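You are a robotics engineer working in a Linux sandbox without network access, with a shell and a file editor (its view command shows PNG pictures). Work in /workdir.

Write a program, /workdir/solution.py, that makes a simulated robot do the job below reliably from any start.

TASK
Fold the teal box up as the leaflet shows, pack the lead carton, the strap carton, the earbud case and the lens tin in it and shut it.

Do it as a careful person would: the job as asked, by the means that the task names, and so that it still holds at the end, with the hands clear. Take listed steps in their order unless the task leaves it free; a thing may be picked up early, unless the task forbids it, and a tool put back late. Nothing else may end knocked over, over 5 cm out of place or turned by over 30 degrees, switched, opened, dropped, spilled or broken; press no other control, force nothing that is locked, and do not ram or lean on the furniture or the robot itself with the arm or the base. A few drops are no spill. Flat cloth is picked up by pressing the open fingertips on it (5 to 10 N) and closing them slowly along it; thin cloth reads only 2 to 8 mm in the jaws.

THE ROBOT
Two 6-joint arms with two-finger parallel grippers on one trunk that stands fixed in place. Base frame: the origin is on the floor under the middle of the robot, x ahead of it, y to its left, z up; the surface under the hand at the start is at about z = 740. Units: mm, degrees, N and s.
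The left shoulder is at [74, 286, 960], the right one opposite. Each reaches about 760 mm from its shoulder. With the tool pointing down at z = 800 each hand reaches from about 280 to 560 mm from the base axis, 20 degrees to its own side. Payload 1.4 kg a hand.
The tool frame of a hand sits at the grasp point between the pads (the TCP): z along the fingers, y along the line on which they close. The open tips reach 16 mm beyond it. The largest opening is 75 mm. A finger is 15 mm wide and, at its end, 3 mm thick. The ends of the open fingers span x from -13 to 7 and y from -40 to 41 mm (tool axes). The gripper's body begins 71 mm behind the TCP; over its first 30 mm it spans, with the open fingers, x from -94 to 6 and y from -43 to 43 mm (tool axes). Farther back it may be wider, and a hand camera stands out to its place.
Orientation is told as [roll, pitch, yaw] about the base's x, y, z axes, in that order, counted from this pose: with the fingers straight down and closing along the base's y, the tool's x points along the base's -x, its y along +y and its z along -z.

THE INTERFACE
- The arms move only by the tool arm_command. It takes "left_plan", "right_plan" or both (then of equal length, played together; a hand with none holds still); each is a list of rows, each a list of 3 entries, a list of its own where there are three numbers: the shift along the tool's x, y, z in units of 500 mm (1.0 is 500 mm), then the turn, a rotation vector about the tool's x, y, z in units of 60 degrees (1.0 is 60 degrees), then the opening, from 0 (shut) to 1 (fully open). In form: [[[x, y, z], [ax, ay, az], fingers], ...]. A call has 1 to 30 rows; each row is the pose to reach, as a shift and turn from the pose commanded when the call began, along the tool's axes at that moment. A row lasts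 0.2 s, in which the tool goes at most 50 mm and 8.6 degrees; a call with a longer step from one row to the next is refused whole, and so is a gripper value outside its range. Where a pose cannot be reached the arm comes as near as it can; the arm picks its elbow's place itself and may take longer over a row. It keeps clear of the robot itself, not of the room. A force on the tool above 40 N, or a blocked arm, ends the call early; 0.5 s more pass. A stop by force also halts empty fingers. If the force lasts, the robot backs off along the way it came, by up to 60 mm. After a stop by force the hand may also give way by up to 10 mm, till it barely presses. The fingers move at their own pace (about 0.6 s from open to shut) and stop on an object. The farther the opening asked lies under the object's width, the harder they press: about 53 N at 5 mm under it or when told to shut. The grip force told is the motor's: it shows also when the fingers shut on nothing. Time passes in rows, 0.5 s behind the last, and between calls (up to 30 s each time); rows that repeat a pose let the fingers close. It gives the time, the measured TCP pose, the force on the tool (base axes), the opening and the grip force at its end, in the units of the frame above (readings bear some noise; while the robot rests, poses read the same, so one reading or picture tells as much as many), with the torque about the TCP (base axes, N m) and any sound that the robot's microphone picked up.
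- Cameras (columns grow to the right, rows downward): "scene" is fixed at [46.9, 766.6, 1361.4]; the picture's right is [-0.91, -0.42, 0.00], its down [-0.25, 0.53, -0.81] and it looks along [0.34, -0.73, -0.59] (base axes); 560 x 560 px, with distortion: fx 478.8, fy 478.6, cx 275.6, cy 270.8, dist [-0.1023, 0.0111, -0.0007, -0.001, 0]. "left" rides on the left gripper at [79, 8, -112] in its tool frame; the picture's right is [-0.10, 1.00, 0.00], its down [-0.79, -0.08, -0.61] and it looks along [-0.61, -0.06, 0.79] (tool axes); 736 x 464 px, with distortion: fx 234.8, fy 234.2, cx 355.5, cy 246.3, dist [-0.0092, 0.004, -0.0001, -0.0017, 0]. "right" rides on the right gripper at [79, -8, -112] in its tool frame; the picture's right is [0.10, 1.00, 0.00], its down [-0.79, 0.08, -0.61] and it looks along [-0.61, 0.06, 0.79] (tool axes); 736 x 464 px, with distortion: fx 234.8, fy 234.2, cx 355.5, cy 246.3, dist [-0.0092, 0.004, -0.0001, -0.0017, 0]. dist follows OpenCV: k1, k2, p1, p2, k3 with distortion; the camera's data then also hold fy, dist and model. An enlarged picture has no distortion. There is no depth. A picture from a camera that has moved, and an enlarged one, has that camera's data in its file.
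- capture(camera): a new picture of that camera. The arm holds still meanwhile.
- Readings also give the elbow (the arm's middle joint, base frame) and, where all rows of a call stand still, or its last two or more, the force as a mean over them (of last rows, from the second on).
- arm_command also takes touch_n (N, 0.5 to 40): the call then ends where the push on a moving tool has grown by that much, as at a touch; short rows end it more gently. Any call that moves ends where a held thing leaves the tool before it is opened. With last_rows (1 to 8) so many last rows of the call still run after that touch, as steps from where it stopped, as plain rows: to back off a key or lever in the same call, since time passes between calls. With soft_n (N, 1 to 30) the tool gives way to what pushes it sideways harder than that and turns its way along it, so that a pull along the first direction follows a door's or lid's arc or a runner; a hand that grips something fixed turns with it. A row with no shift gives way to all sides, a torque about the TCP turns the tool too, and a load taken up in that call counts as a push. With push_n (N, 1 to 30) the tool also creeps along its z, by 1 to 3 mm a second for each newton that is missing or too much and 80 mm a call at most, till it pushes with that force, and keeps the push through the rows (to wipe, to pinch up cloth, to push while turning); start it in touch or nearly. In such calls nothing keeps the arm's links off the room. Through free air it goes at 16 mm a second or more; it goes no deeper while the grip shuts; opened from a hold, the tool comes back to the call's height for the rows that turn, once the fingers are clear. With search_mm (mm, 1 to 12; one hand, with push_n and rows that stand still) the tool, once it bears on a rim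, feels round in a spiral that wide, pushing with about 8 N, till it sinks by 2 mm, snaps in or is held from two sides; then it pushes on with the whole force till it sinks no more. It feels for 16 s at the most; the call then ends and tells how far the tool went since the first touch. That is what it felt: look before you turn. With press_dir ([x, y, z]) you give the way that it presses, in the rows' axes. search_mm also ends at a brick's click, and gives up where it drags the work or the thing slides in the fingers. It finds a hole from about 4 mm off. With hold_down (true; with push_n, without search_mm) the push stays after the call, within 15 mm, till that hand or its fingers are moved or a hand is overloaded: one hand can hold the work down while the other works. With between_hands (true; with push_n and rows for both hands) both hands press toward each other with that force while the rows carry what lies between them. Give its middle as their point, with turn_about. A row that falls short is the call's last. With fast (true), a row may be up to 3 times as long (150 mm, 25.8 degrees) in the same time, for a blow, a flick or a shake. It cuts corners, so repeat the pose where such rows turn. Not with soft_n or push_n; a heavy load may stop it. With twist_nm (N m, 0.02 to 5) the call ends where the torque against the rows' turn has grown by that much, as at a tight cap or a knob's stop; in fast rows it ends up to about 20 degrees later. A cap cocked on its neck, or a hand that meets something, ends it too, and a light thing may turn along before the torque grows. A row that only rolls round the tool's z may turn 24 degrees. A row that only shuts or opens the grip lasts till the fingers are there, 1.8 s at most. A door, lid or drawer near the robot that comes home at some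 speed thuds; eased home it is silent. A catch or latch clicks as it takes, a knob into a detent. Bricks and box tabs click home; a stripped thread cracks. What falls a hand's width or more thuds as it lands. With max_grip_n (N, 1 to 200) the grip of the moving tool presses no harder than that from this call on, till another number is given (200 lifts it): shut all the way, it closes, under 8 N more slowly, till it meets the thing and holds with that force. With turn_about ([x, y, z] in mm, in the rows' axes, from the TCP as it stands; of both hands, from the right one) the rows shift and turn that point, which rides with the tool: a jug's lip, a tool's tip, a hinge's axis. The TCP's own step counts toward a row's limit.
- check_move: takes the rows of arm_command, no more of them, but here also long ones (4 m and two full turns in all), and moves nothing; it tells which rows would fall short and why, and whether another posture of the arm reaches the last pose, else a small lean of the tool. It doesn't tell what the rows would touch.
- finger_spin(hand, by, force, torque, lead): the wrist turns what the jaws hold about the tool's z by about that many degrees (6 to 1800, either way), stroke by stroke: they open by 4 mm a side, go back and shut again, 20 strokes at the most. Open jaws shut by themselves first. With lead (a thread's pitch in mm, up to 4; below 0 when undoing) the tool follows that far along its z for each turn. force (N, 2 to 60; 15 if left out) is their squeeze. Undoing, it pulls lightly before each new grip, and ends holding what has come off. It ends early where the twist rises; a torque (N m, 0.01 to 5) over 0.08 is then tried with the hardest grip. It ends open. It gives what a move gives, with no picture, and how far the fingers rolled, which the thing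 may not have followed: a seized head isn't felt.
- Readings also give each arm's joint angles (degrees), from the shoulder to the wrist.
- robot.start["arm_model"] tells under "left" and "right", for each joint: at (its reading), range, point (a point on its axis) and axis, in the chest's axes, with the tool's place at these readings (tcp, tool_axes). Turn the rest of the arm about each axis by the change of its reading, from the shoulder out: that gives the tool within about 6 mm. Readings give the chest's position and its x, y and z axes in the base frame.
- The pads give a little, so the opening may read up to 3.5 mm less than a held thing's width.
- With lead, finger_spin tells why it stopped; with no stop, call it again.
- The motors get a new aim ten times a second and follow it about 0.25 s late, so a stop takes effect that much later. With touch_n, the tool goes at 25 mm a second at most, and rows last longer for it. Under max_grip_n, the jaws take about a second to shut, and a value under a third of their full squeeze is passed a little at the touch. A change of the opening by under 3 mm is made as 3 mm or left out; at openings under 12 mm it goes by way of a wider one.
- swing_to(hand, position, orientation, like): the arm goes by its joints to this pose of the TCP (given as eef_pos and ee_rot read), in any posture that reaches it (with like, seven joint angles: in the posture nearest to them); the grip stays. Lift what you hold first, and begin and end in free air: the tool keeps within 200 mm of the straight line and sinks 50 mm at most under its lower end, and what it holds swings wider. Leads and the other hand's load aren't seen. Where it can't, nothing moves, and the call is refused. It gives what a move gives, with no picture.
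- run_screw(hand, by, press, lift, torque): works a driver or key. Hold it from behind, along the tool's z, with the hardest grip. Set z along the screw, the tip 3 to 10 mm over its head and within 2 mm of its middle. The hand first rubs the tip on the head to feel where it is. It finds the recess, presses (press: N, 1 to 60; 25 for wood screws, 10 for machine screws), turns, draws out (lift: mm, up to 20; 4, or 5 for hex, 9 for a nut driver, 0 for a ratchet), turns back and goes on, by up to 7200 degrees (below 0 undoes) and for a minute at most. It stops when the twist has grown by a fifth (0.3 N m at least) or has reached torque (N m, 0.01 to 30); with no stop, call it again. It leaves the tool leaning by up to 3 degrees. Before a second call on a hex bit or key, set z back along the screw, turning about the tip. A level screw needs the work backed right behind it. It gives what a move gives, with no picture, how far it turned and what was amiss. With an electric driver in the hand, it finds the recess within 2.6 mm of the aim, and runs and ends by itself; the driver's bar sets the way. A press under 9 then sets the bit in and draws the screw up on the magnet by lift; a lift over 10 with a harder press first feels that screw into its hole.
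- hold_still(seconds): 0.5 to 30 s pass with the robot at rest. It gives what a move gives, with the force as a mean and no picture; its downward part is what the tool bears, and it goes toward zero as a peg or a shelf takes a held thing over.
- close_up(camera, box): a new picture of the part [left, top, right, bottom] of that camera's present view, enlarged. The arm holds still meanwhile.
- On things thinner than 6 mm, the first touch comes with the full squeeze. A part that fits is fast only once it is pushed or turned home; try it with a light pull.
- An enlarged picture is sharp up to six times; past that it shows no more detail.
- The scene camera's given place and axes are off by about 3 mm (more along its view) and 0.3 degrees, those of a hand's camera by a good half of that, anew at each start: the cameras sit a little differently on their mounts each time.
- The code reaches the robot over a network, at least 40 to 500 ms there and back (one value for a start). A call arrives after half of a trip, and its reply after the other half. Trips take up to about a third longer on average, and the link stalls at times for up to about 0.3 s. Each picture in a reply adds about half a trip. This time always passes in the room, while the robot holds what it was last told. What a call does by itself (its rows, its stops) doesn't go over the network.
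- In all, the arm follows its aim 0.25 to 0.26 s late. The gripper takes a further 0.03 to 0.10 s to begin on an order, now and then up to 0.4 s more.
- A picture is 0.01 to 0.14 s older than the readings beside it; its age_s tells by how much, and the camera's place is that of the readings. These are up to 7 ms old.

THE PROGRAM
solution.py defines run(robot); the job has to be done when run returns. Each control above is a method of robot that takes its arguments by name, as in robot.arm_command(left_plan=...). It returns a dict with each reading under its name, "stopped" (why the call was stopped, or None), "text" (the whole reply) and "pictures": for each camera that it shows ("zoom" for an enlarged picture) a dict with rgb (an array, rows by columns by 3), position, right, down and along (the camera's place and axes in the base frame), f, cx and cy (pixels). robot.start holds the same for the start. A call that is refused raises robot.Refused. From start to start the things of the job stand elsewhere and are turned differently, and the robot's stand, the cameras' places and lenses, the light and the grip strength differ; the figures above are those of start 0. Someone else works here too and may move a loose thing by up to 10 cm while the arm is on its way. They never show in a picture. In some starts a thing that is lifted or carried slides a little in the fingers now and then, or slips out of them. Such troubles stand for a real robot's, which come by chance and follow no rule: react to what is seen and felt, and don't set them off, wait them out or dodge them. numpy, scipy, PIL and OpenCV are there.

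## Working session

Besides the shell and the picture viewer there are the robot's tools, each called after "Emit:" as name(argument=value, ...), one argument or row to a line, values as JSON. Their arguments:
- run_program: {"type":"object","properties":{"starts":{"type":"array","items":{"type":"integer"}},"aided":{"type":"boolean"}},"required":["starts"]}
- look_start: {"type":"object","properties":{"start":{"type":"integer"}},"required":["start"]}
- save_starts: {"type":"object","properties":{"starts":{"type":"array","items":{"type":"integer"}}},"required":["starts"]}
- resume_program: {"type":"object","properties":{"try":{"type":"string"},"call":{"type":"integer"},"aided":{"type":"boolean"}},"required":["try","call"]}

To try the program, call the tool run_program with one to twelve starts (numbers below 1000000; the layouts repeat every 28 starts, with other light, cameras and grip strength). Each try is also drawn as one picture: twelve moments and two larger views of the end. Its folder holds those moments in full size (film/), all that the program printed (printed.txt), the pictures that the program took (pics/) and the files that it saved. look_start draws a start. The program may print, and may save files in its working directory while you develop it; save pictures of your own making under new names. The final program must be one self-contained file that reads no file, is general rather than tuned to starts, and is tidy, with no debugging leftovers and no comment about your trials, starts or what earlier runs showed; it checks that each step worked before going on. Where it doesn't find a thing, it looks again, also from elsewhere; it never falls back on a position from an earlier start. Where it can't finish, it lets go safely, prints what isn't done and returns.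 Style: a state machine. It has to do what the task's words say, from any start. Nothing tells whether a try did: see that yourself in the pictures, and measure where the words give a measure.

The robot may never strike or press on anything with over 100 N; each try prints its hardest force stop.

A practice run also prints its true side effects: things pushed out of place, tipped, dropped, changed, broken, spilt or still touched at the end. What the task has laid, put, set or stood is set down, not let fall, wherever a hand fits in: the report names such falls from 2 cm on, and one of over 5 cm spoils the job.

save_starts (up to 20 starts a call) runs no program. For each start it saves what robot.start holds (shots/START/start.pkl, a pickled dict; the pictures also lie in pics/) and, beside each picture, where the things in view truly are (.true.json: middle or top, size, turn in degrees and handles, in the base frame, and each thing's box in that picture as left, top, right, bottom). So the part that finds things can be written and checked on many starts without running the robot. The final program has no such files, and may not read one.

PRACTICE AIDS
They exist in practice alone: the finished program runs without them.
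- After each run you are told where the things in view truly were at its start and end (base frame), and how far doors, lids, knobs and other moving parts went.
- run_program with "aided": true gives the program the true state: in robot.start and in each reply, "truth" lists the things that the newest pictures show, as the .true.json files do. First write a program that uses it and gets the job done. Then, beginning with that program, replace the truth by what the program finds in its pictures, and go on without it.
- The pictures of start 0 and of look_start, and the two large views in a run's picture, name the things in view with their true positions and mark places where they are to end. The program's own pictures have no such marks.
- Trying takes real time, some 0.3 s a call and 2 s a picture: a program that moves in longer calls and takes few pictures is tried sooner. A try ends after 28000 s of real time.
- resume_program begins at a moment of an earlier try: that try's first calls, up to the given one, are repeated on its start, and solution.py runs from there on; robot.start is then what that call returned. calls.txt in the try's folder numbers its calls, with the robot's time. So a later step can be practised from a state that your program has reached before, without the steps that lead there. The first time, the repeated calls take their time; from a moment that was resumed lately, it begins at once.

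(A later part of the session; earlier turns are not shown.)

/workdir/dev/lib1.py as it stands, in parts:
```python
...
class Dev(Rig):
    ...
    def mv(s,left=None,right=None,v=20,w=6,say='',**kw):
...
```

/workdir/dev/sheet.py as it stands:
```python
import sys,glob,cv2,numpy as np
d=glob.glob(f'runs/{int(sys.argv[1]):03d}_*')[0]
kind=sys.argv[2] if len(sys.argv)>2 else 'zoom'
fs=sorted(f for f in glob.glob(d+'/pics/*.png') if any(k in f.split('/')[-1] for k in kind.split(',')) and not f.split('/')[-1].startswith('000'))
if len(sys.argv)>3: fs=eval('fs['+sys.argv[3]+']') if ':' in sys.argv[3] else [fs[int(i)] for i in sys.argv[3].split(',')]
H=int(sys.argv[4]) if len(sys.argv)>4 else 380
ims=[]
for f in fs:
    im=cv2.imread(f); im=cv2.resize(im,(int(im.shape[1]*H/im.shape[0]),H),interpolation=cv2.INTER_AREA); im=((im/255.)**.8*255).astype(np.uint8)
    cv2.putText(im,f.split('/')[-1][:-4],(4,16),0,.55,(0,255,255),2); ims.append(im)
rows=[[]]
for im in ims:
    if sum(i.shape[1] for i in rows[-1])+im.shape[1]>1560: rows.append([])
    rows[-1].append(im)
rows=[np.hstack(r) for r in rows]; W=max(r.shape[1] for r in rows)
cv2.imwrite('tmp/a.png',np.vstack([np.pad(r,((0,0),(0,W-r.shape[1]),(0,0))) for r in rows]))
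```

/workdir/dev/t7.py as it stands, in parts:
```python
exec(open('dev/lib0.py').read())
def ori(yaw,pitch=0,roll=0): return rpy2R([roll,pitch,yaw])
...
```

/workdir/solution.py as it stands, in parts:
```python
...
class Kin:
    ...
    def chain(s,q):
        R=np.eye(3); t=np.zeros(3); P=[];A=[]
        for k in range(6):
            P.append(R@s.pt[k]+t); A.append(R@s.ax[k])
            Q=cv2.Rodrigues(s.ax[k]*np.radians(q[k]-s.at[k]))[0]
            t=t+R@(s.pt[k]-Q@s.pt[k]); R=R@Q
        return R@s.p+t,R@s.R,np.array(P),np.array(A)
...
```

View /workdir/tmp/a.png

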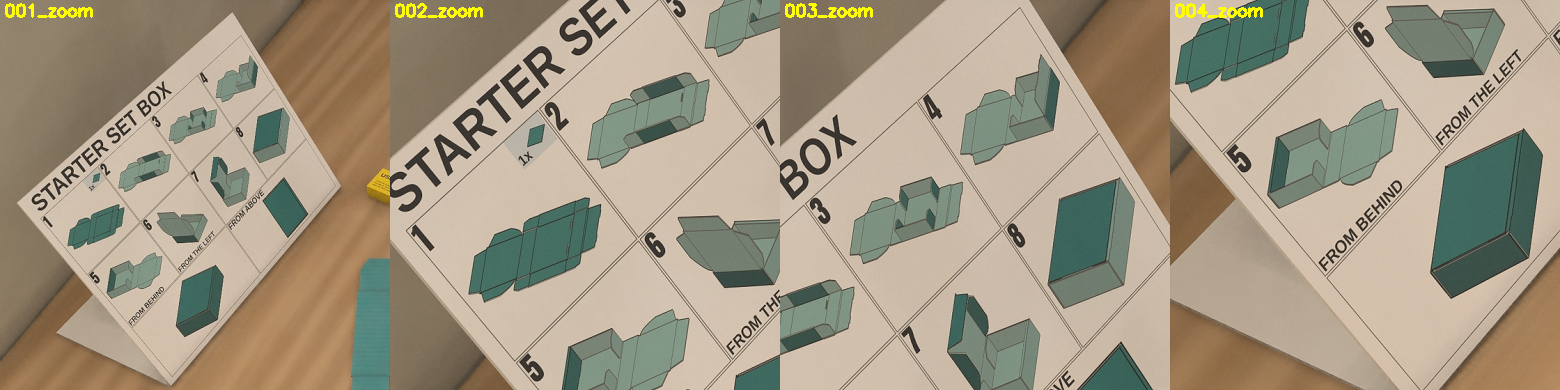

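```bash
cd /workdir && cat > dev/t6.py <<'E'
exec(open('dev/lib0.py').read())
import glob
D=pickle.load(open(glob.glob('runs/007*/D.pkl')[0],'rb'))
np.set_printoptions(precision=2,linewidth=200)
for h in('left','right'):
    d=[x for x in D if x['h']==h]
    e=np.array([x['q']-x['qc'] for x in d]); dq=np.array([x['dq'] for x in d]); mv=np.diff(np.array([x['q'] for x in d]),axis=0,prepend=np.nan)
    for j in range(6):
        up=(mv[:,j]>.5); dn=(mv[:,j]<-.5); st=(dq[:,j]==0)
        print(h,j,'up %.2f±%.2f'%(e[up,j].mean(),e[up,j].std()),'dn %.2f±%.2f'%(e[dn,j].mean(),e[dn,j].std()),'creep %.2f'%np.abs(mv[st,j]).mean(),'max|e|',np.abs(e[:,j]).max().round(2))
d=[x for x in D if x['h']=='left']
for j in(1,2,3):
    print(j,[(round(x['dq'][j],1),round(x['q'][j]-x['qc'][j],2)) for x in d[:18]].__repr__().replace('np.float64',''))
E
python3 dev/t6.py
```

```text
left 0 up -0.32±0.05 dn 0.36±0.08 creep 0.01 max|e| 0.49
left 1 up -1.17±0.17 dn 1.60±0.12 creep 0.02 max|e| 1.81
left 2 up -0.63±0.16 dn 0.84±0.25 creep 0.02 max|e| 1.23
left 3 up -0.68±0.33 dn 0.76±0.26 creep 0.17 max|e| 1.12
left 4 up -0.94±0.26 dn 0.96±0.18 creep 0.15 max|e| 1.45
left 5 up -0.83±0.22 dn 0.89±0.17 creep 0.22 max|e| 1.25
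right 0 up -0.27±0.07 dn 0.31±0.09 creep 0.00 max|e| 0.44
right 1 up -1.36±0.22 dn 1.84±0.13 creep 0.04 max|e| 2.01
right 2 up -0.66±0.49 dn 0.26±0.69 creep 0.04 max|e| 1.56
right 3 up -0.73±0.20 dn 1.10±0.39 creep 0.17 max|e| 1.83
right 4 up -0.87±0.44 dn 0.82±0.32 creep 0.08 max|e| 1.28
right 5 up -0.98±0.27 dn 0.73±0.23 creep 0.15 max|e| 1.37
1 [((-2.3), (1.27)), ((0.5), (0.81)), ((0.0), (0.81)), ((-2.8), (1.63)), ((-0.2), (1.68)), ((0.0), (1.58)), ((3.7), (-0.97)), ((-0.2), (-0.75)), ((0.0), (-0.75)), ((5.3), (-1.43)), ((-0.3), (-1.1)), ((0.0), (-1.1)), ((-0.2), (-0.76)), ((-0.7), (-0.06)), ((0.0), (-0.06)), ((-5.6), (1.78)), ((0.9), (0.9)), ((0.0), (0.9))]
2 [((-4.6), (1.23)), ((0.1), (0.95)), ((0.0), (0.95)), ((6.8), (-0.55)), ((-0.9), (0.39)), ((0.0), (0.39)), ((3.6), (-0.83)), ((-0.7), (-0.1)), ((0.0), (-0.1)), ((0.1), (-0.2)), ((-0.2), (0.02)), ((0.0), (0.02)), ((-1.3), (0.57)), ((-0.1), (0.67)), ((0.0), (0.67)), ((-6.9), (0.63)), ((-0.3), (0.9)), ((0.0), (0.9))]
3 [((-9.7), (0.85)), ((2.6), (-0.76)), ((0.0), (-0.56)), ((0.6), (-0.83)), ((-2.3), (0.83)), ((0.0), (0.73)), ((18.4), (-0.63)), ((1.3), (-0.46)), ((0.0), (-0.36)), ((-13.8), (0.63)), ((2.3), (-0.91)), ((0.0), (-0.61)), ((-4.7), (0.9)), ((1.8), (-0.78)), ((0.0), (-0.58)), ((5.0), (0.08)), ((-2.4), (0.95)), ((0.0), (0.65))]
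```

```bash
mkdir -p /workdir/src && cd /workdir && cat > src/a_geom.py <<'E'
from collections import namedtuple

import cv2
import numpy as np
from scipy.ndimage import map_coordinates
from scipy.spatial.transform import Rotation

TABLE_Z = 740.0
U, V, W = np.eye(3)
ZERO = np.zeros(3)
TOOL_DOWN = np.diag([-1.0, 1.0, -1.0])
HANDS = ("left", "right")


class Trouble(Exception):
    """A step cannot be done or did not work."""


# ---------------------------------------------------------------- geometry

def vec(*values):
    return np.array(values, float)


def unit(a):
    return a / np.linalg.norm(a)


def sin(deg):
    return np.sin(np.radians(deg))


def cos(deg):
    return np.cos(np.radians(deg))


def wrap(deg, period=360.0):
    return (deg + period / 2) % period - period / 2


def from_rotvec(deg):
    return cv2.Rodrigues(np.radians(np.asarray(deg, float)))[0]


def to_rotvec(R):
    return np.degrees(Rotation.from_matrix(R).as_rotvec())


def turn(axis, deg):
    return from_rotvec(unit(np.asarray(axis, float)) * deg)


def heading(direction):
    return np.degrees(np.arctan2(direction[1], direction[0]))


def tool(yaw, pitch=0.0, roll=0.0):
    """Tool axes for the angles in which the robot reads its orientation."""
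    return turn(W, yaw) @ turn(V, pitch) @ turn(U, roll) @ TOOL_DOWN


class Frame:
    """A rigid placement: local coordinates to outer ones."""

    def __init__(self, R=np.eye(3), t=ZERO):
        self.R, self.t = np.array(R, float), np.array(t, float)

    def __call__(self, points):
        return np.asarray(points, float) @ self.R.T + self.t

    def __matmul__(self, other):
        return Frame(self.R @ other.R, self(other.t))

    def inverse(self):
        return Frame(self.R.T, -self.R.T @ self.t)

    @staticmethod
    def about(point, R):
        return Frame(R, point - R @ point)

    @staticmethod
    def on_table(x, y, yaw):
        return Frame(turn(W, yaw), (x, y, TABLE_Z))

    @property
    def yaw(self):
        return heading(self.R[:, 0])


E
cat > src/b_arms.py <<'E'
# -------------------------------------------------------------------- arms

JOINTS = [0, 1, 3, 4, 5, 6]                       # the readings that belong to moving joints
JOINT_PLAY = vec(0.32, 1.45, 0.75, 0.78, 0.88, 0.85)  # degrees by which friction holds a joint back
JOINT_SAG = vec(0.0, 0.22, 0.08, 0.08, 0.0, 0.0)
JOINT_STIFFNESS = vec(80, 80, 80, 11, 11, 11)     # N m / rad
TIP = 16.0                                        # fingertips beyond the TCP
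OPEN = 75.0

# A way point: the middle between the fingertips, the tool axes, the opening, the force that the
# hand is to exert and its point of attack seen from that middle. None keeps the last value.
At = namedtuple("At", "tip R gap push lever", defaults=(None, None, None, ZERO))


class Chain:
    """Kinematics of one arm, from the model that the robot tells."""

    def __init__(self, model, chest):
        self.zero = np.array(model["at"])[JOINTS]
        self.low, self.high = np.array(model["range"], float)[JOINTS].T
        self.points = chest(np.array(model["point"])[JOINTS])
        self.axes = np.array([unit(chest.R @ a) for a in np.array(model["axis"])[JOINTS]])
        axes = Rotation.from_matrix(np.array(model["tool_axes"]).T).as_matrix()
        self.tcp = chest @ Frame(axes, model["tcp"])

    def forward(self, q):
        """The TCP's frame, and each joint's point and axis."""
        R, t, points, axes = np.eye(3), ZERO, [], []
        for point, axis, angle in zip(self.points, self.axes, q - self.zero):
            points.append(R @ point + t)
            axes.append(R @ axis)
            Q = from_rotvec(axis * angle)
            R, t = R @ Q, t + R @ (point - Q @ point)
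        return Frame(R, t) @ self.tcp, np.array(points), np.array(axes)

    def inverse(self, goal, q, margin=1.0):
        """Joint angles near q for a TCP frame, and how far they miss it."""
        for _ in range(30):
            tcp, points, axes = self.forward(q)
            miss = np.r_[goal.t - tcp.t, np.radians(to_rotvec(goal.R @ tcp.R.T)) * 200]
            if np.linalg.norm(miss) < 0.1:
                break
            J = np.vstack([np.cross(axes, tcp.t - points).T, axes.T * 200])
            step = np.degrees(np.linalg.solve(J.T @ J + 25 * np.eye(6), J.T @ miss))
            q = np.clip(q + step * min(1, 20 / np.abs(step).max()), self.low + margin, self.high - margin)
        return q, np.linalg.norm(miss)

    def solve(self, goal):
        """Like inverse, from the usual elbow-up posture."""
        shoulder, _, _ = self.points[0], None, None
        bearing = heading(goal.t - shoulder)
        roll = wrap(heading(goal.R[:, 1]) - 90 - bearing)
        return self.inverse(goal, vec(-bearing, 40, 95, 35, 90, np.clip(-roll, -110, 110)))


class Arm:
    """One arm: what it is meant to do, what it was told, and what it reads."""

    def __init__(self, name, reading):
        self.name = name
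        chest = Frame(np.array(reading["chest axes"]).T, reading["chest position"])
        self.chain = Chain(reading["arm_model"][name], chest)
        self.error = Frame()        # base frame to this arm's own idea of it
        self.gap = OPEN
        self.read(reading)
        self.start_over()

    def read(self, reading):
        roll, pitch, yaw = reading[self.name + "_ee_rot"]
        self.tcp = Frame(tool(yaw, pitch, roll), reading[self.name + "_eef_pos"])
        self.joints = np.array(reading[self.name + "_joint angles"])[JOINTS]
        self.force = np.array(reading[self.name + "_wrist_force"])
        self.opening = reading[self.name + "_finger_gap"]
        self.squeeze = reading[self.name + "_finger_force"]

    def start_over(self):
        self.told, self.aim = self.tcp, self.joints
        self.sense, self.trim, self.load = np.zeros(6), np.zeros(6), np.zeros(6)

    def tip_in(self, frame, tcp=None):
        """The frame of the fingertips' middle, as measured, in the given frame."""
        return (self.error @ frame).inverse() @ (tcp or self.tcp) @ Frame(t=W * TIP)

    def aim_in(self, frame):
        return self.tip_in(frame, self.chain.forward(self.aim)[0])

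    def tcp_for(self, frame, tip, R):
        return self.error @ frame @ Frame(R, tip - TIP * R[:, 2])

    def row(self, q, load, gap):
        """The pose to tell so that the soft, sticky joints come to q and exert the load."""
        self.sense = np.clip(self.sense + (q - self.aim) / 0.25, -1, 1)
        self.aim, self.load, self.gap = q, load, gap
        tcp, points, axes = self.chain.forward(q)
        torque = np.cross(axes, (tcp(W * TIP) - points) / 1000) @ load[:3] + axes @ load[3:]
        told = q + JOINT_PLAY * self.sense - JOINT_SAG + self.trim + np.degrees(torque / JOINT_STIFFNESS)
        return self.chain.forward(np.clip(told, self.chain.low + 0.5, self.chain.high - 0.5))[0], gap

    def along(self, frame, way, speed, spin):
        """Joint angles, loads and openings for straight lines through the way points."""
        now, q, load, gap, steps = self.aim_in(frame), self.aim, self.load, self.gap, []
        for at in way:
            goal = Frame(now.R if at.R is None else at.R, now.t if at.tip is None else at.tip)
            new_gap = gap if at.gap is None else at.gap
            new_load = load if at.push is None else np.r_[
                frame.R @ at.push, frame.R @ np.cross(at.lever, at.push) / 1000]
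            swing = to_rotvec(goal.R @ now.R.T)
            count = int(np.ceil(max(np.linalg.norm(goal.t - now.t) / speed, np.linalg.norm(swing) / spin,
                                    np.linalg.norm((new_load - load)[:3]) / 5, 1) - 1e-3))
            for s in np.arange(1, count + 1) / count:
                tcp = self.tcp_for(frame, now.t + s * (goal.t - now.t), from_rotvec(s * swing) @ now.R)
                q, miss = self.chain.inverse(tcp, q)
                if miss > 6:
                    raise Trouble(f"the {self.name} hand cannot reach {tcp.t.round()} {q.round()}")
                steps.append((q, load + s * (new_load - load), gap + s * (new_gap - gap) if new_gap else 0.0))
            now, load, gap = goal, new_load, new_gap
        return steps

    def across(self, frame, at):
        """The same for a swing by the joints, through free air."""
        goal = self.tcp_for(frame, at.tip, at.R)
        q, miss = self.chain.solve(goal)
        if miss > 6:
            raise Trouble(f"the {self.name} hand cannot reach {goal.t.round()} {q.round()}")
        count = int(np.ceil(max(np.abs(q - self.aim) / vec(4, 4, 4, 6, 6, 7)) + 1e-6))
        gap = self.gap if at.gap is None else at.gap
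        return [(self.aim + s * (q - self.aim), np.zeros(6), gap) for s in np.arange(1, count + 1) / count]


class Arms:
    """Sends the motions of both arms and takes their pictures."""

    def __init__(self, robot):
        self.robot = robot
        self.left, self.right = (Arm(name, robot.start) for name in HANDS)

    def call(self, control, **arguments):
        reply = getattr(self.robot, control)(**arguments)
        if "left_eef_pos" in reply:
            self.left.read(reply)
            self.right.read(reply)
        return reply

    def move(self, frame, ways, speed=20.0, spin=6.0, **options):
        """Lead each arm of the dict through its way points; speeds are per row."""
        self.play({arm: arm.along(frame, way, speed, spin) for arm, way in ways.items()}, **options)

    def swing(self, frame, goals):
        self.play({arm: arm.across(frame, at) for arm, at in goals.items()})

    def settle(self, arm):
        """Take out what the joints' friction has left of a move."""
        miss = arm.aim - arm.joints
        off = np.abs(miss) > vec(0.12, 0.12, 0.15, 0.35, 0.35, 0.6)
        if off.any():
            onward = off & (miss * arm.sense > 0.9 * np.abs(miss))
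            arm.trim = np.where(onward, miss, 0.0)
            arm.sense = np.where(off, np.sign(miss), arm.sense)
            self.play({arm: [(arm.aim, arm.load, arm.gap)] * 2})
            arm.trim = np.zeros(6)

    def play(self, steps, **options):
        rows = {arm: self.short_rows(arm.told, [arm.row(*step) for step in own]) for arm, own in steps.items()}
        count = max(len(own) for own in rows.values())
        for first in range(0, count, 30):
            plans = {}
            for arm, own in rows.items():
                part = (own + own[-1:] * count)[first:min(first + 30, count)]
                back = arm.told.inverse()
                plans[arm.name + "_plan"] = [[(back(pose.t) / 500).tolist(), (to_rotvec(back.R @ pose.R) / 60).tolist(),
                                              float(np.clip(gap / OPEN, 0, 1))] for pose, gap in part]
                arm.told = part[-1][0]
            reply = self.call("arm_command", **plans, **options)
            if reply["stopped"] or "out of reach" in reply["text"]:
                for arm in rows:
                    arm.start_over()
                why = [line for line in reply["text"].splitlines() if "out of reach" in line]
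                raise Trouble(f"a move ended early: {reply['stopped'] or why[0]}")

    @staticmethod
    def short_rows(last, rows):
        """Split the rows that are longer than the robot takes them."""
        result = []
        for pose, gap in rows:
            shift, swing = pose.t - last.t, to_rotvec(pose.R @ last.R.T)
            count = int(max(np.linalg.norm(shift) / 48, np.linalg.norm(swing) / 8.4)) + 1
            result += [(Frame(from_rotvec(s * swing) @ last.R, last.t + s * shift), gap)
                       for s in np.arange(1, count + 1) / count]
            last = pose
        return result

    def picture(self, camera, box=None):
        if box is None:
            return Picture(self.call("capture", camera=camera)["pictures"][camera])
        return Picture(self.call("close_up", camera=camera, box=[float(b) for b in box])["pictures"]["zoom"])


E
cat > src/c_sight.py <<'E'
# ----------------------------------------------------------------- pictures

class Picture:
    """A picture with its camera."""

    def __init__(self, data):
        self.rgb = data["rgb"]
        self.height, self.width = self.rgb.shape[:2]
        self.camera = Frame(np.array([data["right"], data["down"], data["along"]]).T, data["position"])
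        self.focal = vec(data["f"], data.get("fy", data["f"]))
        self.centre = vec(data["cx"], data["cy"])
        self.dist = np.array(data.get("dist", np.zeros(5)), float)
        smooth = cv2.GaussianBlur(self.rgb.astype(np.float32), (0, 0), 0.6)
        self.teal = (smooth[..., 1:].mean(-1) - smooth[..., 0]) / (smooth.mean(-1) + 12)

    def project(self, points):
        local = (np.asarray(points, float) - self.camera.t) @ self.camera.R
        depth = np.maximum(local[..., 2], 1.0)
        x, y = local[..., 0] / depth, local[..., 1] / depth
        k1, k2, p1, p2, k3 = self.dist
        r2 = x * x + y * y
        k = 1 + k1 * r2 + k2 * r2 ** 2 + k3 * r2 ** 3
        bent = np.stack([x * k + 2 * p1 * x * y + p2 * (r2 + 2 * x * x),
                         y * k + p1 * (r2 + 2 * y * y) + 2 * p2 * x * y], -1)
        return np.where((r2 < 4)[..., None], bent * self.focal + self.centre, -1e4)

    def rays(self, pixels):
        K = np.array([[self.focal[0], 0, self.centre[0]], [0, self.focal[1], self.centre[1]], [0, 0, 1]])
        flat = cv2.undistortPoints(np.asarray(pixels, float).reshape(-1, 1, 2), K, self.dist)[:, 0]
        return np.c_[flat, np.ones(len(flat))] @ self.camera.R.T

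    def holds(self, pixels, border=3):
        x, y = pixels[..., 0], pixels[..., 1]
        return (x > border) & (x < self.width - border) & (y > border) & (y < self.height - border)

    @staticmethod
    def sample(image, pixels):
        return map_coordinates(image, [pixels[..., 1], pixels[..., 0]], order=1, mode="nearest")


# ------------------------------------------------------------------ the box
# Box frame: u across the blank, v towards the lid, w up from the table; origin under the
# middle of the bottom. Panels are given as they lie in the flat blank.

CARD = 2.7


class Panel:
    def __init__(self, parent, hinge, outward, outline, creases):
        self.parent, self.outward = parent, outward
        self.hinge = vec(*hinge, CARD / 2)
        self.axis = np.cross(outward, W)
        self.outline = np.array(outline, float)
        self.length = ((self.outline - hinge) @ outward[:2]).max()
        ends = np.roll(self.outline, -1, 0)
        winding = np.sign((self.outline[:, 0] * ends[:, 1] - self.outline[:, 1] * ends[:, 0]).sum())
        rim = []
        for index, (a, b) in enumerate(zip(self.outline, ends)):
            size = np.linalg.norm(b - a)
            along = (b - a) / size
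            rim += [(*(a + along * s), CARD / 2, winding * along[1], -winding * along[0], 0, index in creases)
                    for s in np.arange(2.5, size - 2, 4.0)]
        rim = np.array(rim)
        self.rim, self.normals, self.on_crease = rim[:, :3], rim[:, 3:6], rim[:, 6] > 0
        self.corner = self.outline.min(0) - 2
        self.mask = np.zeros(((self.outline.max(0) - self.corner + 2) * 2).astype(int)[::-1], np.uint8)
        cv2.fillPoly(self.mask, [np.round((self.outline - self.corner) * 2).astype(np.int32)], 1)

    def covers(self, points):
        cell = np.round((points[..., :2] - self.corner) * 2).astype(int)
        return self.mask[np.clip(cell[..., 1], 0, self.mask.shape[0] - 1),
                         np.clip(cell[..., 0], 0, self.mask.shape[1] - 1)] > 0


def blank_panels():
    def both(half):
        return half + [(-u, v) for u, v in half[::-1]]

    panels = {
        "bottom": Panel(None, (0, 0), V, both([(96.6, -76.7), (96.6, 76.6)]), (0, 1, 2, 3)),
        "front": Panel("bottom", (0, -76.7), -V, both([(97, -76.7), (97, -129.7)]), (1, 3)),
        "top": Panel("front", (0, -129.7), -V, both([(93.2, -129.7), (93.2, -136.3)]), (1, 3)),
        "inner": Panel("top", (0, -136.3), -V, both([(93, -136.3), (90.3, -187.5), (70, -187.5), (68, -190.5),
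                                                    (37, -190.5), (35.5, -187.5)]), (11,)),
        "back": Panel("bottom", (0, 76.6), V, both([(96, 76.6), (96, 129.7)]), (1, 3)),
        "lid": Panel("back", (0, 129.7), V, both([(92.3, 129.7), (92.3, 272.6)]), (0, 1, 2, 3)),
        "flap": Panel("lid", (0, 272.6), V, both([(86.5, 272.6), (75, 314.5)]), (3,)),
    }
    wing = [(92.3, 135), (98, 136.5), (108.5, 141), (118.5, 151), (127.5, 165), (136.3, 183), (136.3, 245.7),
            (92.3, 263)]
    ear = [(98.7, 73.3), (146.7, 73.3), (146.7, 114), (136.8, 132.6), (98.7, 132.6)]
    for s, side in ((-1, "left"), (1, "right")):
        panels[f"{side} side"] = Panel("bottom", (s * 96.6, 0), s * U, [
            (s * 96.6, -73.3), (s * 148.5, -73.3), (s * 148.5, 73.3), (s * 96.6, 73.3)], (0, 2, 3))
        panels[f"{side} wing"] = Panel("lid", (s * 92.3, 210), s * U, [(s * u, v) for u, v in wing], (7,))
        for e, end in ((-1, "front"), (1, "back")):
            panels[f"{side} {end} ear"] = Panel(f"{side} side", (s * 122, e * 73.3), e * V,
                                                [(s * u, e * v) for u, v in ear], (0,))
    return panels


PANELS = blank_panels()
HINGES = [name for name in PANELS if name != "bottom"]
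RIM_PANEL = np.concatenate([[k] * len(p.rim) for k, p in enumerate(PANELS.values())])
RIM_CREASE = np.concatenate([p.on_crease for p in PANELS.values()])


def panel_frames(pose, angles):
    """For each panel, where its points in the flat blank have got to."""
    frames = {"bottom": pose}
    for name in HINGES:
        panel = PANELS[name]
        frames[name] = frames[panel.parent] @ Frame.about(panel.hinge, turn(panel.axis, angles[name]))
    return frames


def card_in_the_way(frames, eye, points):
    """Per panel and point: where the ray from the eye meets the panel, 1 being the point itself."""
    hits = np.full((len(PANELS), len(points)), np.inf)
    for k, (name, panel) in enumerate(PANELS.items()):
        back = frames[name].inverse()
        start = back(eye)
        ray = back(points) - start
        share = (CARD / 2 - start[2]) / np.where(np.abs(ray[:, 2]) < 1e-6, 1e-6, ray[:, 2])
        met = (share > 0) & (share < 50)
        met[met] = panel.covers(start + share[met, None] * ray[met])
        hits[k, met] = share[met]
    return hits


Rim = namedtuple("Rim", "points pixels across panel")


def visible_rim(picture, frames):
    """The points of the card's rim at which the picture should change from teal to something else."""
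    eye = picture.camera.t
    points, normals, faces = [], [], []
    for name, panel in PANELS.items():
        frame = frames[name]
        face = frame.R[:, 2] * np.sign((eye - frame(panel.hinge)) @ frame.R[:, 2])
        points.append(frame(panel.rim) + face * CARD / 2)
        normals.append(panel.normals @ frame.R.T)
        faces.append(np.tile(face, (len(panel.rim), 1)))
    points, normals, faces = map(np.concatenate, (points, normals, faces))
    sight = eye - points
    distance = np.linalg.norm(sight, axis=1)
    sight /= distance[:, None]
    pixels = picture.project(points)
    tangent = picture.project(points + np.cross(faces, normals)) - pixels
    across = tangent[:, ::-1] * (1, -1) / (np.linalg.norm(tangent, axis=1)[:, None] + 1e-9)
    across *= np.sign(((picture.project(points + normals) - pixels) * across).sum(1))[:, None]
    scale = picture.focal[0] / distance
    facing, cut = (faces * sight).sum(1), (normals * sight).sum(1)
    beyond = points + normals * (4 / np.maximum(facing, 0.3))[:, None]
    hits = card_in_the_way(frames, eye, np.r_[points - normals, beyond])
    hits[RIM_PANEL, np.arange(len(points))] = np.inf
    hidden, behind = hits.min(0).reshape(2, -1)
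    shows_cut = ~RIM_CREASE & (cut * CARD * scale > 1.2) & (behind > 1)
    good = picture.holds(pixels) & (hidden > 1) & (facing > 0.12) & (np.isinf(behind) | shows_cut)
    return Rim(points[good], pixels[good], across[good], RIM_PANEL[good])


def find_edges(picture, rim, reach):
    """For each rim point, the offset in pixels to the nearest change from teal to brown, or nan."""
    offsets = np.arange(-reach - 3, reach + 4.01, 0.5)
    profile = picture.sample(picture.teal, rim.pixels[:, None] + rim.across[:, None] * offsets[:, None])
    drop = profile[:, 4:-8] - profile[:, 8:-4]
    before, at, after = drop[:, :-2], drop[:, 1:-1], drop[:, 2:]
    outside = np.lib.stride_tricks.sliding_window_view(profile[:, 7:-1], 7, axis=1)
    low, last = outside.min(-1), outside[..., -1]
    not_grey = (low < -0.12) | (last > low + 0.12)
    edge = (at >= before) & (at > after) & (at > 0.17) & (profile[:, 3:-11] > 0.3) & not_grey
    places = offsets[7:-7]
    nearest = np.where(edge, np.abs(places), np.inf).argmin(1)
    pick = np.arange(len(nearest)), nearest
    curve = np.minimum(before[pick] - 2 * at[pick] + after[pick], -1e-6)
    return np.where(edge[pick], places[nearest] + 0.25 * (before[pick] - after[pick]) / curve, np.nan)


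def moved_by(name):
    """Which panels turn with a hinge."""
    def below(panel):
        return panel is not None and (panel == name or below(PANELS[panel].parent))
    return np.array([below(panel) for panel in PANELS])


MOVED_BY = {name: moved_by(name) for name in HINGES}
Fit = namedtuple("Fit", "pose angles matched share")


def fit_box(picture, pose, angles, loose=(), reaches=(24, 16, 10, 6, 4, 3, 2)):
    """Fit the box's pose, and the loose hinges' angles, to the edges in a picture."""
    angles, first, total = dict(angles), dict(angles), np.zeros(6)
    for reach in reaches:
        for _ in range(2):
            frames = panel_frames(pose, angles)
            rim = visible_rim(picture, frames)
            offsets = find_edges(picture, rim, reach)
            found = ~np.isnan(offsets)
            if found.sum() < 12:
                return Fit(pose, angles, 0, 0.0)
            points, pixels, across, panel = (part[found] for part in rim)
            offsets, middle = offsets[found], points.mean(0)
            motions = [np.tile(axis, (len(points), 1)) for axis in np.eye(3)]
            motions += [np.cross(axis, points - middle) * np.radians(1) for axis in np.eye(3)]
            for name in loose:
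                frame, own = frames[name], PANELS[name]
                motions.append(np.cross(frame.R @ own.axis, points - frame(own.hinge))
                               * np.radians(1) * MOVED_BY[name][panel, None])
            J = np.array([((picture.project(points + 0.1 * m) - pixels) * across).sum(1) * 10 for m in motions]).T
            doubt = np.r_[25, 25, 6, 2, 2, 8, np.full(len(loose), 10.0)]
            prior = (reach / doubt) ** 2
            gone = np.r_[total, [angles[name] - first[name] for name in loose]]
            step = np.zeros(len(doubt))
            for _ in range(3):
                weight = 1 / (1 + ((offsets - J @ step) / (reach / 4)) ** 2)
                step = np.linalg.solve(J.T @ (J * weight[:, None]) + np.diag(prior),
                                       J.T @ (weight * offsets) - prior * gone)
            total += step[:6]
            pose = Frame(t=step[:3]) @ Frame.about(middle, from_rotvec(step[3:6])) @ pose
            for name, change in zip(loose, step[6:]):
                angles[name] += change
    matched = int((np.abs(offsets) < 1.2).sum())
    return Fit(pose, angles, matched, matched / len(found))


E
cat > dev/mk.py <<'E'
import sys,glob
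st=None
if len(sys.argv)>2:
    st=open(glob.glob(f'runs/{int(sys.argv[2]):03d}_*/state_{sys.argv[3]}.pkl')[0],'rb').read()
src=''.join(open(f).read() for f in sorted(glob.glob('src/[a-y]_*.py')))+f'STATE={st!r}\n'+open('dev/harness.py').read()+open(f'dev/{sys.argv[1]}.py').read()
open('solution.py','w').write(src)
E
cat > dev/load.py <<'E'
import glob,pickle,json,sys
for f in sorted(glob.glob('/workdir/src/[a-y]_*.py')): exec(compile(open(f).read(),f,'exec'))
STATE=None
exec(compile(open('/workdir/dev/harness.py').read(),'harness','exec'))
E
cat > dev/harness.py <<'E'
import pickle,io
np.set_printoptions(precision=1,suppress=True,linewidth=160)
TN={'front':'front wall','top':'wall top','inner':'inner wall','back':'back wall','flap':'lid flap','left wing':'left lid wing','right wing':'right lid wing'}
def tname(n): return 'teal box '+TN.get(n,n)
def short(n): return ''.join(w[0] for w in n.split()).upper() if ' ' in n else n
def fmt(a,lim=1.5): return ' '.join(f'{short(k)}={v:.0f}' for k,v in a.items() if abs(v)>lim)
class Spy:
    """counts calls and keeps the truth"""
    def __init__(s,robot,n=0):
        s.robot=robot; s.start=robot.start; s.Refused=robot.Refused; s.n=n; s.truth={}; s.note(robot.start)
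    def note(s,r):
        if r.get('truth'):
            s.fresh={t['name']:t for t in r['truth']}; s.truth.update(s.fresh)
    def __getattr__(s,k):
        def f(**a):
            r=getattr(s.robot,k)(**a); s.n+=1; s.last=r; s.note(r); return r
        return f
    def angles(s): return {n:s.truth.get(tname(n),{}).get('now',0.) for n in HINGES}
    def seen(s): return {n:s.fresh[tname(n)]['now'] for n in HINGES if tname(n) in s.fresh}
    def pose(s):
        b=s.truth['teal box']; return Frame.on_table(*b['centre'][:2],b['yaw'])
def dump(o):
    if isinstance(o,dict): return {k:dump(v) for k,v in o.items()}
    if type(o).__name__ in('Frame','Arm','Chain'): return ('OBJ',type(o).__name__,dump(o.__dict__))
    return o
def undump(o):
    if isinstance(o,dict): return {k:undump(v) for k,v in o.items()}
    if isinstance(o,tuple) and len(o)==3 and isinstance(o[0],str) and o[0]=='OBJ':
        c=globals()[o[1]]; x=c.__new__(c); x.__dict__.update(undump(o[2])); return x
    return o
def draw(picture,pose,angles,name=None):
    im=cv2.resize(((picture.rgb[...,::-1]/255.)**.8*255).astype(np.uint8),None,fx=2,fy=2,interpolation=cv2.INTER_CUBIC)
    rim=visible_rim(picture,panel_frames(pose,angles)); o=find_edges(picture,rim,2)
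    for p,d in zip(rim.pixels,o): cv2.circle(im,tuple(np.round((p*2+.5)*8).astype(int)),12,(0,255,255) if abs(d)<1.2 else (0,0,255),-1,cv2.LINE_AA,3)
    if name: cv2.imwrite(name,im)
    return im
E
python3 - <<'E'
import pickle
S=pickle.load(open('/workdir/shots/0/start.pkl','rb')); print([k for k in S]); print({k:v for k,v in S['pictures']['left'].items() if k!='rgb'})
E
ls runs/022*/pics | tail -8; cat runs/022*/pics/$(ls runs/022*/pics | grep left.json | tail -1)
```

```text
['stopped', 'text', 'clock', 'left_eef_pos', 'left_ee_rot', 'left_wrist_force', 'left_wrist_torque', 'left_finger_gap', 'left_finger_force', 'left_joint angles', 'left_elbow', 'right_eef_pos', 'right_ee_rot', 'right_wrist_force', 'right_wrist_torque', 'right_finger_gap', 'right_finger_force', 'right_joint angles', 'right_elbow', 'chest position', 'chest axes', 'pictures', 'arm_model']
{'position': array([ 189. ,   53.7, 1065.5]), 'right': array([ 0.1129,  0.9935, -0.014 ]), 'down': array([ 0.7859, -0.0807,  0.613 ]), 'along': array([ 0.6078, -0.0803, -0.79  ]), 'f': 234.8, 'cx': 355.5, 'cy': 246.3, 'fy': 234.2, 'dist': array([-0.0092,  0.004 , -0.0001, -0.0017,  0.    ]), 'model': 'radial', 'age_s': 0.054}
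063_left.json
063_left.png
066_left.json
066_left.png
069_left.json
069_left.png
070_zoom.json
070_zoom.png
{"position": [271.2, 109.1, 902.6], "right": [0.9096, 0.1023, 0.4027], "down": [-0.1194, -0.864, 0.4893], "along": [0.3979, -0.4931, -0.7736], "f": 234.8, "cx": 355.5, "cy": 246.3, "fy": 234.2, "dist": [-0.0092, 0.004, -0.0001, -0.0017, 0], "model": "radial", "age_s": 0.037}
```

```bash
cd /workdir && cat >> dev/harness.py <<'E'
class Dev:
    def __init__(s,robot):
        if STATE:
            d=undump(pickle.loads(STATE)); s.spy=Spy(robot,d['n']); s.spy.truth={**d['truth'],**s.spy.truth}
            s.arms=Arms.__new__(Arms); s.arms.robot=s.spy; s.arms.left,s.arms.right=d['left'],d['right']; s.box=d['box']; s.scene=d['scene']
        else:
            s.spy=Spy(robot); s.arms=Arms(s.spy); s.box=s.spy.pose(); s.scene={k:v for k,v in robot.start['pictures']['scene'].items() if k!='rgb'}
        s.L,s.R=s.arms.left,s.arms.right
    def mark(s,name=''):
        pickle.dump(dump(dict(n=s.spy.n,truth=s.spy.truth,left=s.L,right=s.R,box=s.box,scene=s.scene)),open(f'state_{s.spy.n}.pkl','wb')); print('MARK',name,s.spy.n)
    def look(s,arm,say='',fit=True):
        P=s.arms.picture(arm.name); A=s.spy.angles(); txt=''
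        if fit:
            s.box=s.spy.pose(); f=fit_box(P,arm.error@s.box,A,[n for n in HINGES if A[n]>1.5])
            arm.error=f.pose@s.box.inverse(); draw(P,f.pose,f.angles,f'fit_{s.spy.n:03d}.jpg')
            txt=f'| fit {f.matched} {f.share:.2f} {f.pose.t-s.box.t} {to_rotvec(arm.error.R)} d:'+fmt({n:f.angles[n]-A[n] for n in HINGES})
        b=s.spy.truth['teal box']; print(f'[{s.spy.n}]',say,fmt(s.spy.seen()),np.array(b['centre']).astype(int),b['yaw'],b.get('tilt') or '',txt)
    def zoom(s,say='',p=(0,0,30),size=380):
        P=Picture(dict(s.scene,rgb=np.zeros((560,560,3),np.uint8))); q=s.box(vec(*p)); c=P.project(q[None])[0]
        h=max(47,size/2*P.focal[0]/P.camera.inverse()(q)[2]); c=np.clip(c,h,560-h)
        s.arms.picture('scene',[c[0]-h,c[1]-h,c[0]+h,c[1]+h]); b=s.spy.truth['teal box']
        print(f'[{s.spy.n}]',say,fmt(s.spy.seen()),np.array(b['centre']).astype(int),b['yaw'],b.get('tilt') or '')
    def show(s,arm,say=''):
        a,b=arm.tip_in(s.box),arm.aim_in(s.box)
        print(f'   {say} {arm.name[0]} tip',a.t,'err',a.t-b.t,to_rotvec(a.R@b.R.T),'F',s.box.R.T@arm.force,'gap',arm.opening,arm.squeeze,'q',arm.joints.round().astype(int))
    def mv(s,arm,*way,**k): s.arms.move(s.box,{arm:list(way)},**k)
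    def swing(s,arm,at): s.arms.swing(s.box,{arm:at})
    def park(s,arm): s.arms.swing(Frame(),{arm:At(vec(290,330 if arm is s.L else -330,960),tool(0),OPEN)})
E
cat > dev/p1.py <<'E'
def pinch(G,arm,name,R,along,rolls,d=15,P=22,N=10,log=True):
    p=PANELS[name]; inner=p.hinge+p.axis*along-p.outward*d+W*CARD/2
    def at(a,g,dz=0,gap=None,F=0,side=1):
        Q=turn(p.axis,a)@R; y=Q[:,1]*np.sign(Q[:,1]@p.outward)
        return At(inner+y*g/2+W*dz,Q,g if gap is None else gap,-W*F,-y*g/2*side)
    G.swing(arm,at(-3,75,45)); G.look(arm,'hover')
    G.mv(arm,at(-3,75,9)); G.arms.settle(arm); G.show(arm,'above')
    G.mv(arm,at(-3,75,0,F=4,side=0),speed=4)
    th=0
    for k,a in enumerate(rolls):
        a0=-3 if k==0 else 0; g=d+p.length*cos(th)+1.5
        G.mv(arm,at(a0,g,F=4 if k==0 else 12,side=0 if k==0 else 1),at(a0,g,F=4 if k==0 else 12,side=0 if k==0 else 1),at(a0,g,F=P,side=.4 if k==0 else 1),speed=8)
        G.mv(arm,at(a0,g,gap=0,F=P,side=.4 if k==0 else 1),max_grip_n=N); g=arm.opening+2
        if log: G.look(arm,'sq',False); G.show(arm)
        way=[at(0,g,gap=0,F=P)]
        for b in np.linspace(0,a,7)[1:]:
            t=min(th+1.25*b,90+b); g2=g-(np.hypot(d+p.length*cos(th),p.length*sin(th))*0)
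            way.append(at(b,g2,gap=0,F=P))
        G.mv(arm,*way,spin=3); G.look(arm,f'roll {a}',False); G.show(arm)
        g=arm.opening+1
        G.mv(arm,at(a,g,gap=g+3,F=12),at(a-8,75,F=12),at(0,75,F=12),speed=8); G.look(arm,'rest',False)
        th=G.spy.angles()[name]
    return at
E
cat dev/p1.py > dev/e12.py; cat >> dev/e12.py <<'E'
def run(robot):
    G=Dev(robot); L,R=G.L,G.R
    G.park(R)
    at=pinch(G,L,'left side',tool(-90),0,(30,30,30))
    G.mark()
E
python3 dev/mk.py e12
```

```text
(no output)
```

Emit:
run_program(
  starts=[0],
  aided=true,
)

```text
start 0: the program ran to its end; ended at 58 s after 27 calls; force stops 0; side effects: order box left side is still touched; picture: runs/024_start0/film.png
truly, at the start (base frame, mm): teal box middle [411.0, 96.0, 741.0], turned 8.0 degrees; lead carton middle [417.0, -174.0, 750.0], turned 153.0 degrees; teal box inside top [411.0, 98.0, 743.0], turned 8.0 degrees; strap carton middle [302.0, -185.0, 748.0], turned 4.0 degrees; earbud case middle [382.0, -249.0, 750.0], turned 7.0 degrees; lens tin middle [555.0, -209.0, 749.0], turned -145.0 degrees; teal box left side middle [289.0, 79.0, 741.0], turned to 0.0 degrees (shut 90.0, open 0.0); teal box left front ear middle [303.0, -22.0, 741.0], turned to -0.0 degrees (shut 90.0, open 0.0); teal box left back ear middle [275.0, 181.0, 741.0], turned to 0.0 degrees (shut 90.0, open 0.0); teal box front wall middle [425.0, -6.0, 741.0], turned to -0.0 degrees (shut 90.0, open 0.0); teal box wall top middle [429.0, -36.0, 741.0], turned to -0.0 degrees (shut 90.0, open 0.0); teal box back wall middle [397.0, 199.0, 741.0], turned to -0.0 degrees (shut 90.0, open 0.0); teal box inner wall middle [434.0, -65.0, 741.0], turned to -0.0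 degrees (shut 90.0, open 0.0); teal box left lid wing middle [271.0, 283.0, 741.0], turned to 0.0 degrees (shut 90.0, open 0.0); teal box lid middle [383.0, 296.0, 741.0], turned to 0.0 degrees (shut 90.0, open 0.0); teal box right side middle [533.0, 113.0, 741.0], turned to 0.0 degrees (shut 90.0, open 0.0)
truly, at the end (base frame, mm): teal box middle [407.0, 95.0, 741.0], turned 7.0 degrees; lead carton middle [417.0, -174.0, 750.0], turned 153.0 degrees; teal box inside top [407.0, 96.0, 743.0], turned 7.0 degrees; strap carton middle [302.0, -185.0, 748.0], turned 4.0 degrees; earbud case middle [382.0, -249.0, 750.0], turned 7.0 degrees; lens tin middle [555.0, -209.0, 749.0], turned -145.0 degrees; teal box left side middle [286.0, 79.0, 748.0], turned to 14.2 degrees (shut 90.0, open 0.0); teal box left front ear middle [299.0, -23.0, 748.0], turned to -0.0 degrees (shut 90.0, open 0.0); teal box left back ear middle [273.0, 181.0, 748.0], turned to 0.0 degrees (shut 90.0, open 0.0); teal box front wall middle [420.0, -8.0, 742.0], turned to 0.0 degrees (shut 90.0, open 0.0); teal box back wall middle [394.0, 197.0, 742.0], turned to 0.1 degrees (shut 90.0, open 0.0); teal box wall top middle [424.0, -37.0, 742.0], turned to -0.0 degrees (shut 90.0, open 0.0); teal box left lid wing middle [270.0, 283.0, 742.0], turned to 0.0 degrees (shut 90.0, open 0.0); teal box inner wall middle [428.0, -67.0, 742.0], turned to -0.0 degrees (shut 90.0, open 0.0); teal box lid middle [382.0, 294.0, 742.0], turned to -0.1 degrees (shut 90.0, open 0.0); teal box right side middle [529.0, 110.0, 742.0], turned to 0.0 degrees (shut 90.0, open 0.0)
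truly, parts that move: teal box left side turns from 90 (shut) to 0 (open) degrees: 0 at the start, 0 to 38.2 on the way, 14.2 at the end; teal box left front ear turns from 90 (shut) to 0 (open) degrees: -0 at the start, -0 to -0 on the way, -0 at the end; teal box left back ear turns from 90 (shut) to 0 (open) degrees: 0 at the start, 0 to 0.1 on the way, 0 at the end; teal box front wall turns from 90 (shut) to 0 (open) degrees: -0 at the start, -0 to 0.1 on the way, 0 at the end; teal box wall top turns from 90 (shut) to 0 (open) degrees: -0 at the start, -0 to -0 on the way, -0 at the end; teal box back wall turns from 90 (shut) to 0 (open) degrees: -0 at the start, -0 to 0.1 on the way, 0.1 at the end; teal box inner wall turns from 90 (shut) to 0 (open) degrees: -0 at the start, -0 to -0 on the way, -0 at the end; teal box left lid wing turns from 90 (shut) to 0 (open) degrees: 0 at the start, 0 to 0 on the way, 0 at the end
[3] hover  [411  96 741] 8.0  | fit 132 0.64 [ -1.4 -22.7   8.5] [-1.8 -1.4 -3.2] d:
   above l tip [-117.    -6.7   10.5] err [ 2.  -6.7  0.7] [-1.3 -0.1 -0.8] F [-0.3  0.3 -2.1] gap 75.0 0.1 q [ 51  32 114  29  92 -35]
[9] sq  [410  96 741] 8.0  
    l tip [-119.4   -2.3   -4.3] err [-3.7 -2.3 -5.2] [ 0.1  1.2 -0.7] F [-1.3  0.3 23.4] gap 63.4 7.6 q [ 51  35 113  28  92 -35]
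[11] roll 30 LS=7 [409  95 741] 8.0  
    l tip [-108.6    1.5    3.4] err [  1.4   1.5 -15.6] [-0.1 -0.3 -0.3] F [-1.1  0.3 16.2] gap 43.2 0.0 q [ 39  55  81  65  70 -51]
[13] rest LS=7 [407  95 741] 8.0  
[16] sq LS=10 [406  94 741] 7.0  
    l tip [-125.    -2.2   -1.9] err [-9.4 -2.2 -4.6] [-0.8  2.4 -0.4] F [-1.9 -1.1 18.4] gap 57.7 8.6 q [ 50  36 112  32  87 -36]
[18] roll 30 LS=9 [407  94 741] 7.0  
    l tip [-114.6    1.8    2.3] err [ -7.2   1.8 -15.3] [ 0.1  1.5 -0.2] F [-1.2  0.7 15.3] gap 37.0 0.1 q [ 39  56  80  66  68 -51]
[20] rest LS=9 [408  95 741] 7.0  
[23] sq LS=7 [406  94 741] 7.0  
    l tip [-128.5   -2.    -1.7] err [-13.   -2.   -4.4] [-0.2  3.2 -0.3] F [-2.9 -0.3 17.5] gap 49.8 13.7 q [ 50  36 111  33  87 -36]
[25] roll 30 LS=38 [406  94 741] 7.0  
    l tip [-120.     3.1    5.9] err [-16.    3.1  -9.8] [ 0.1  3.4 -0.7] F [-5.2  1.6 17.7] gap 49.4 12.2 q [ 39  56  80  68  67 -52]
[27] rest LS=14 [407  95 741] 7.0  
MARK  27
```

```bash
cd /workdir && cp runs/024*/fit_003.jpg tmp/b.jpg && python3 dev/sheet.py 24 left 1:10 320
```

```text
(no output)
```

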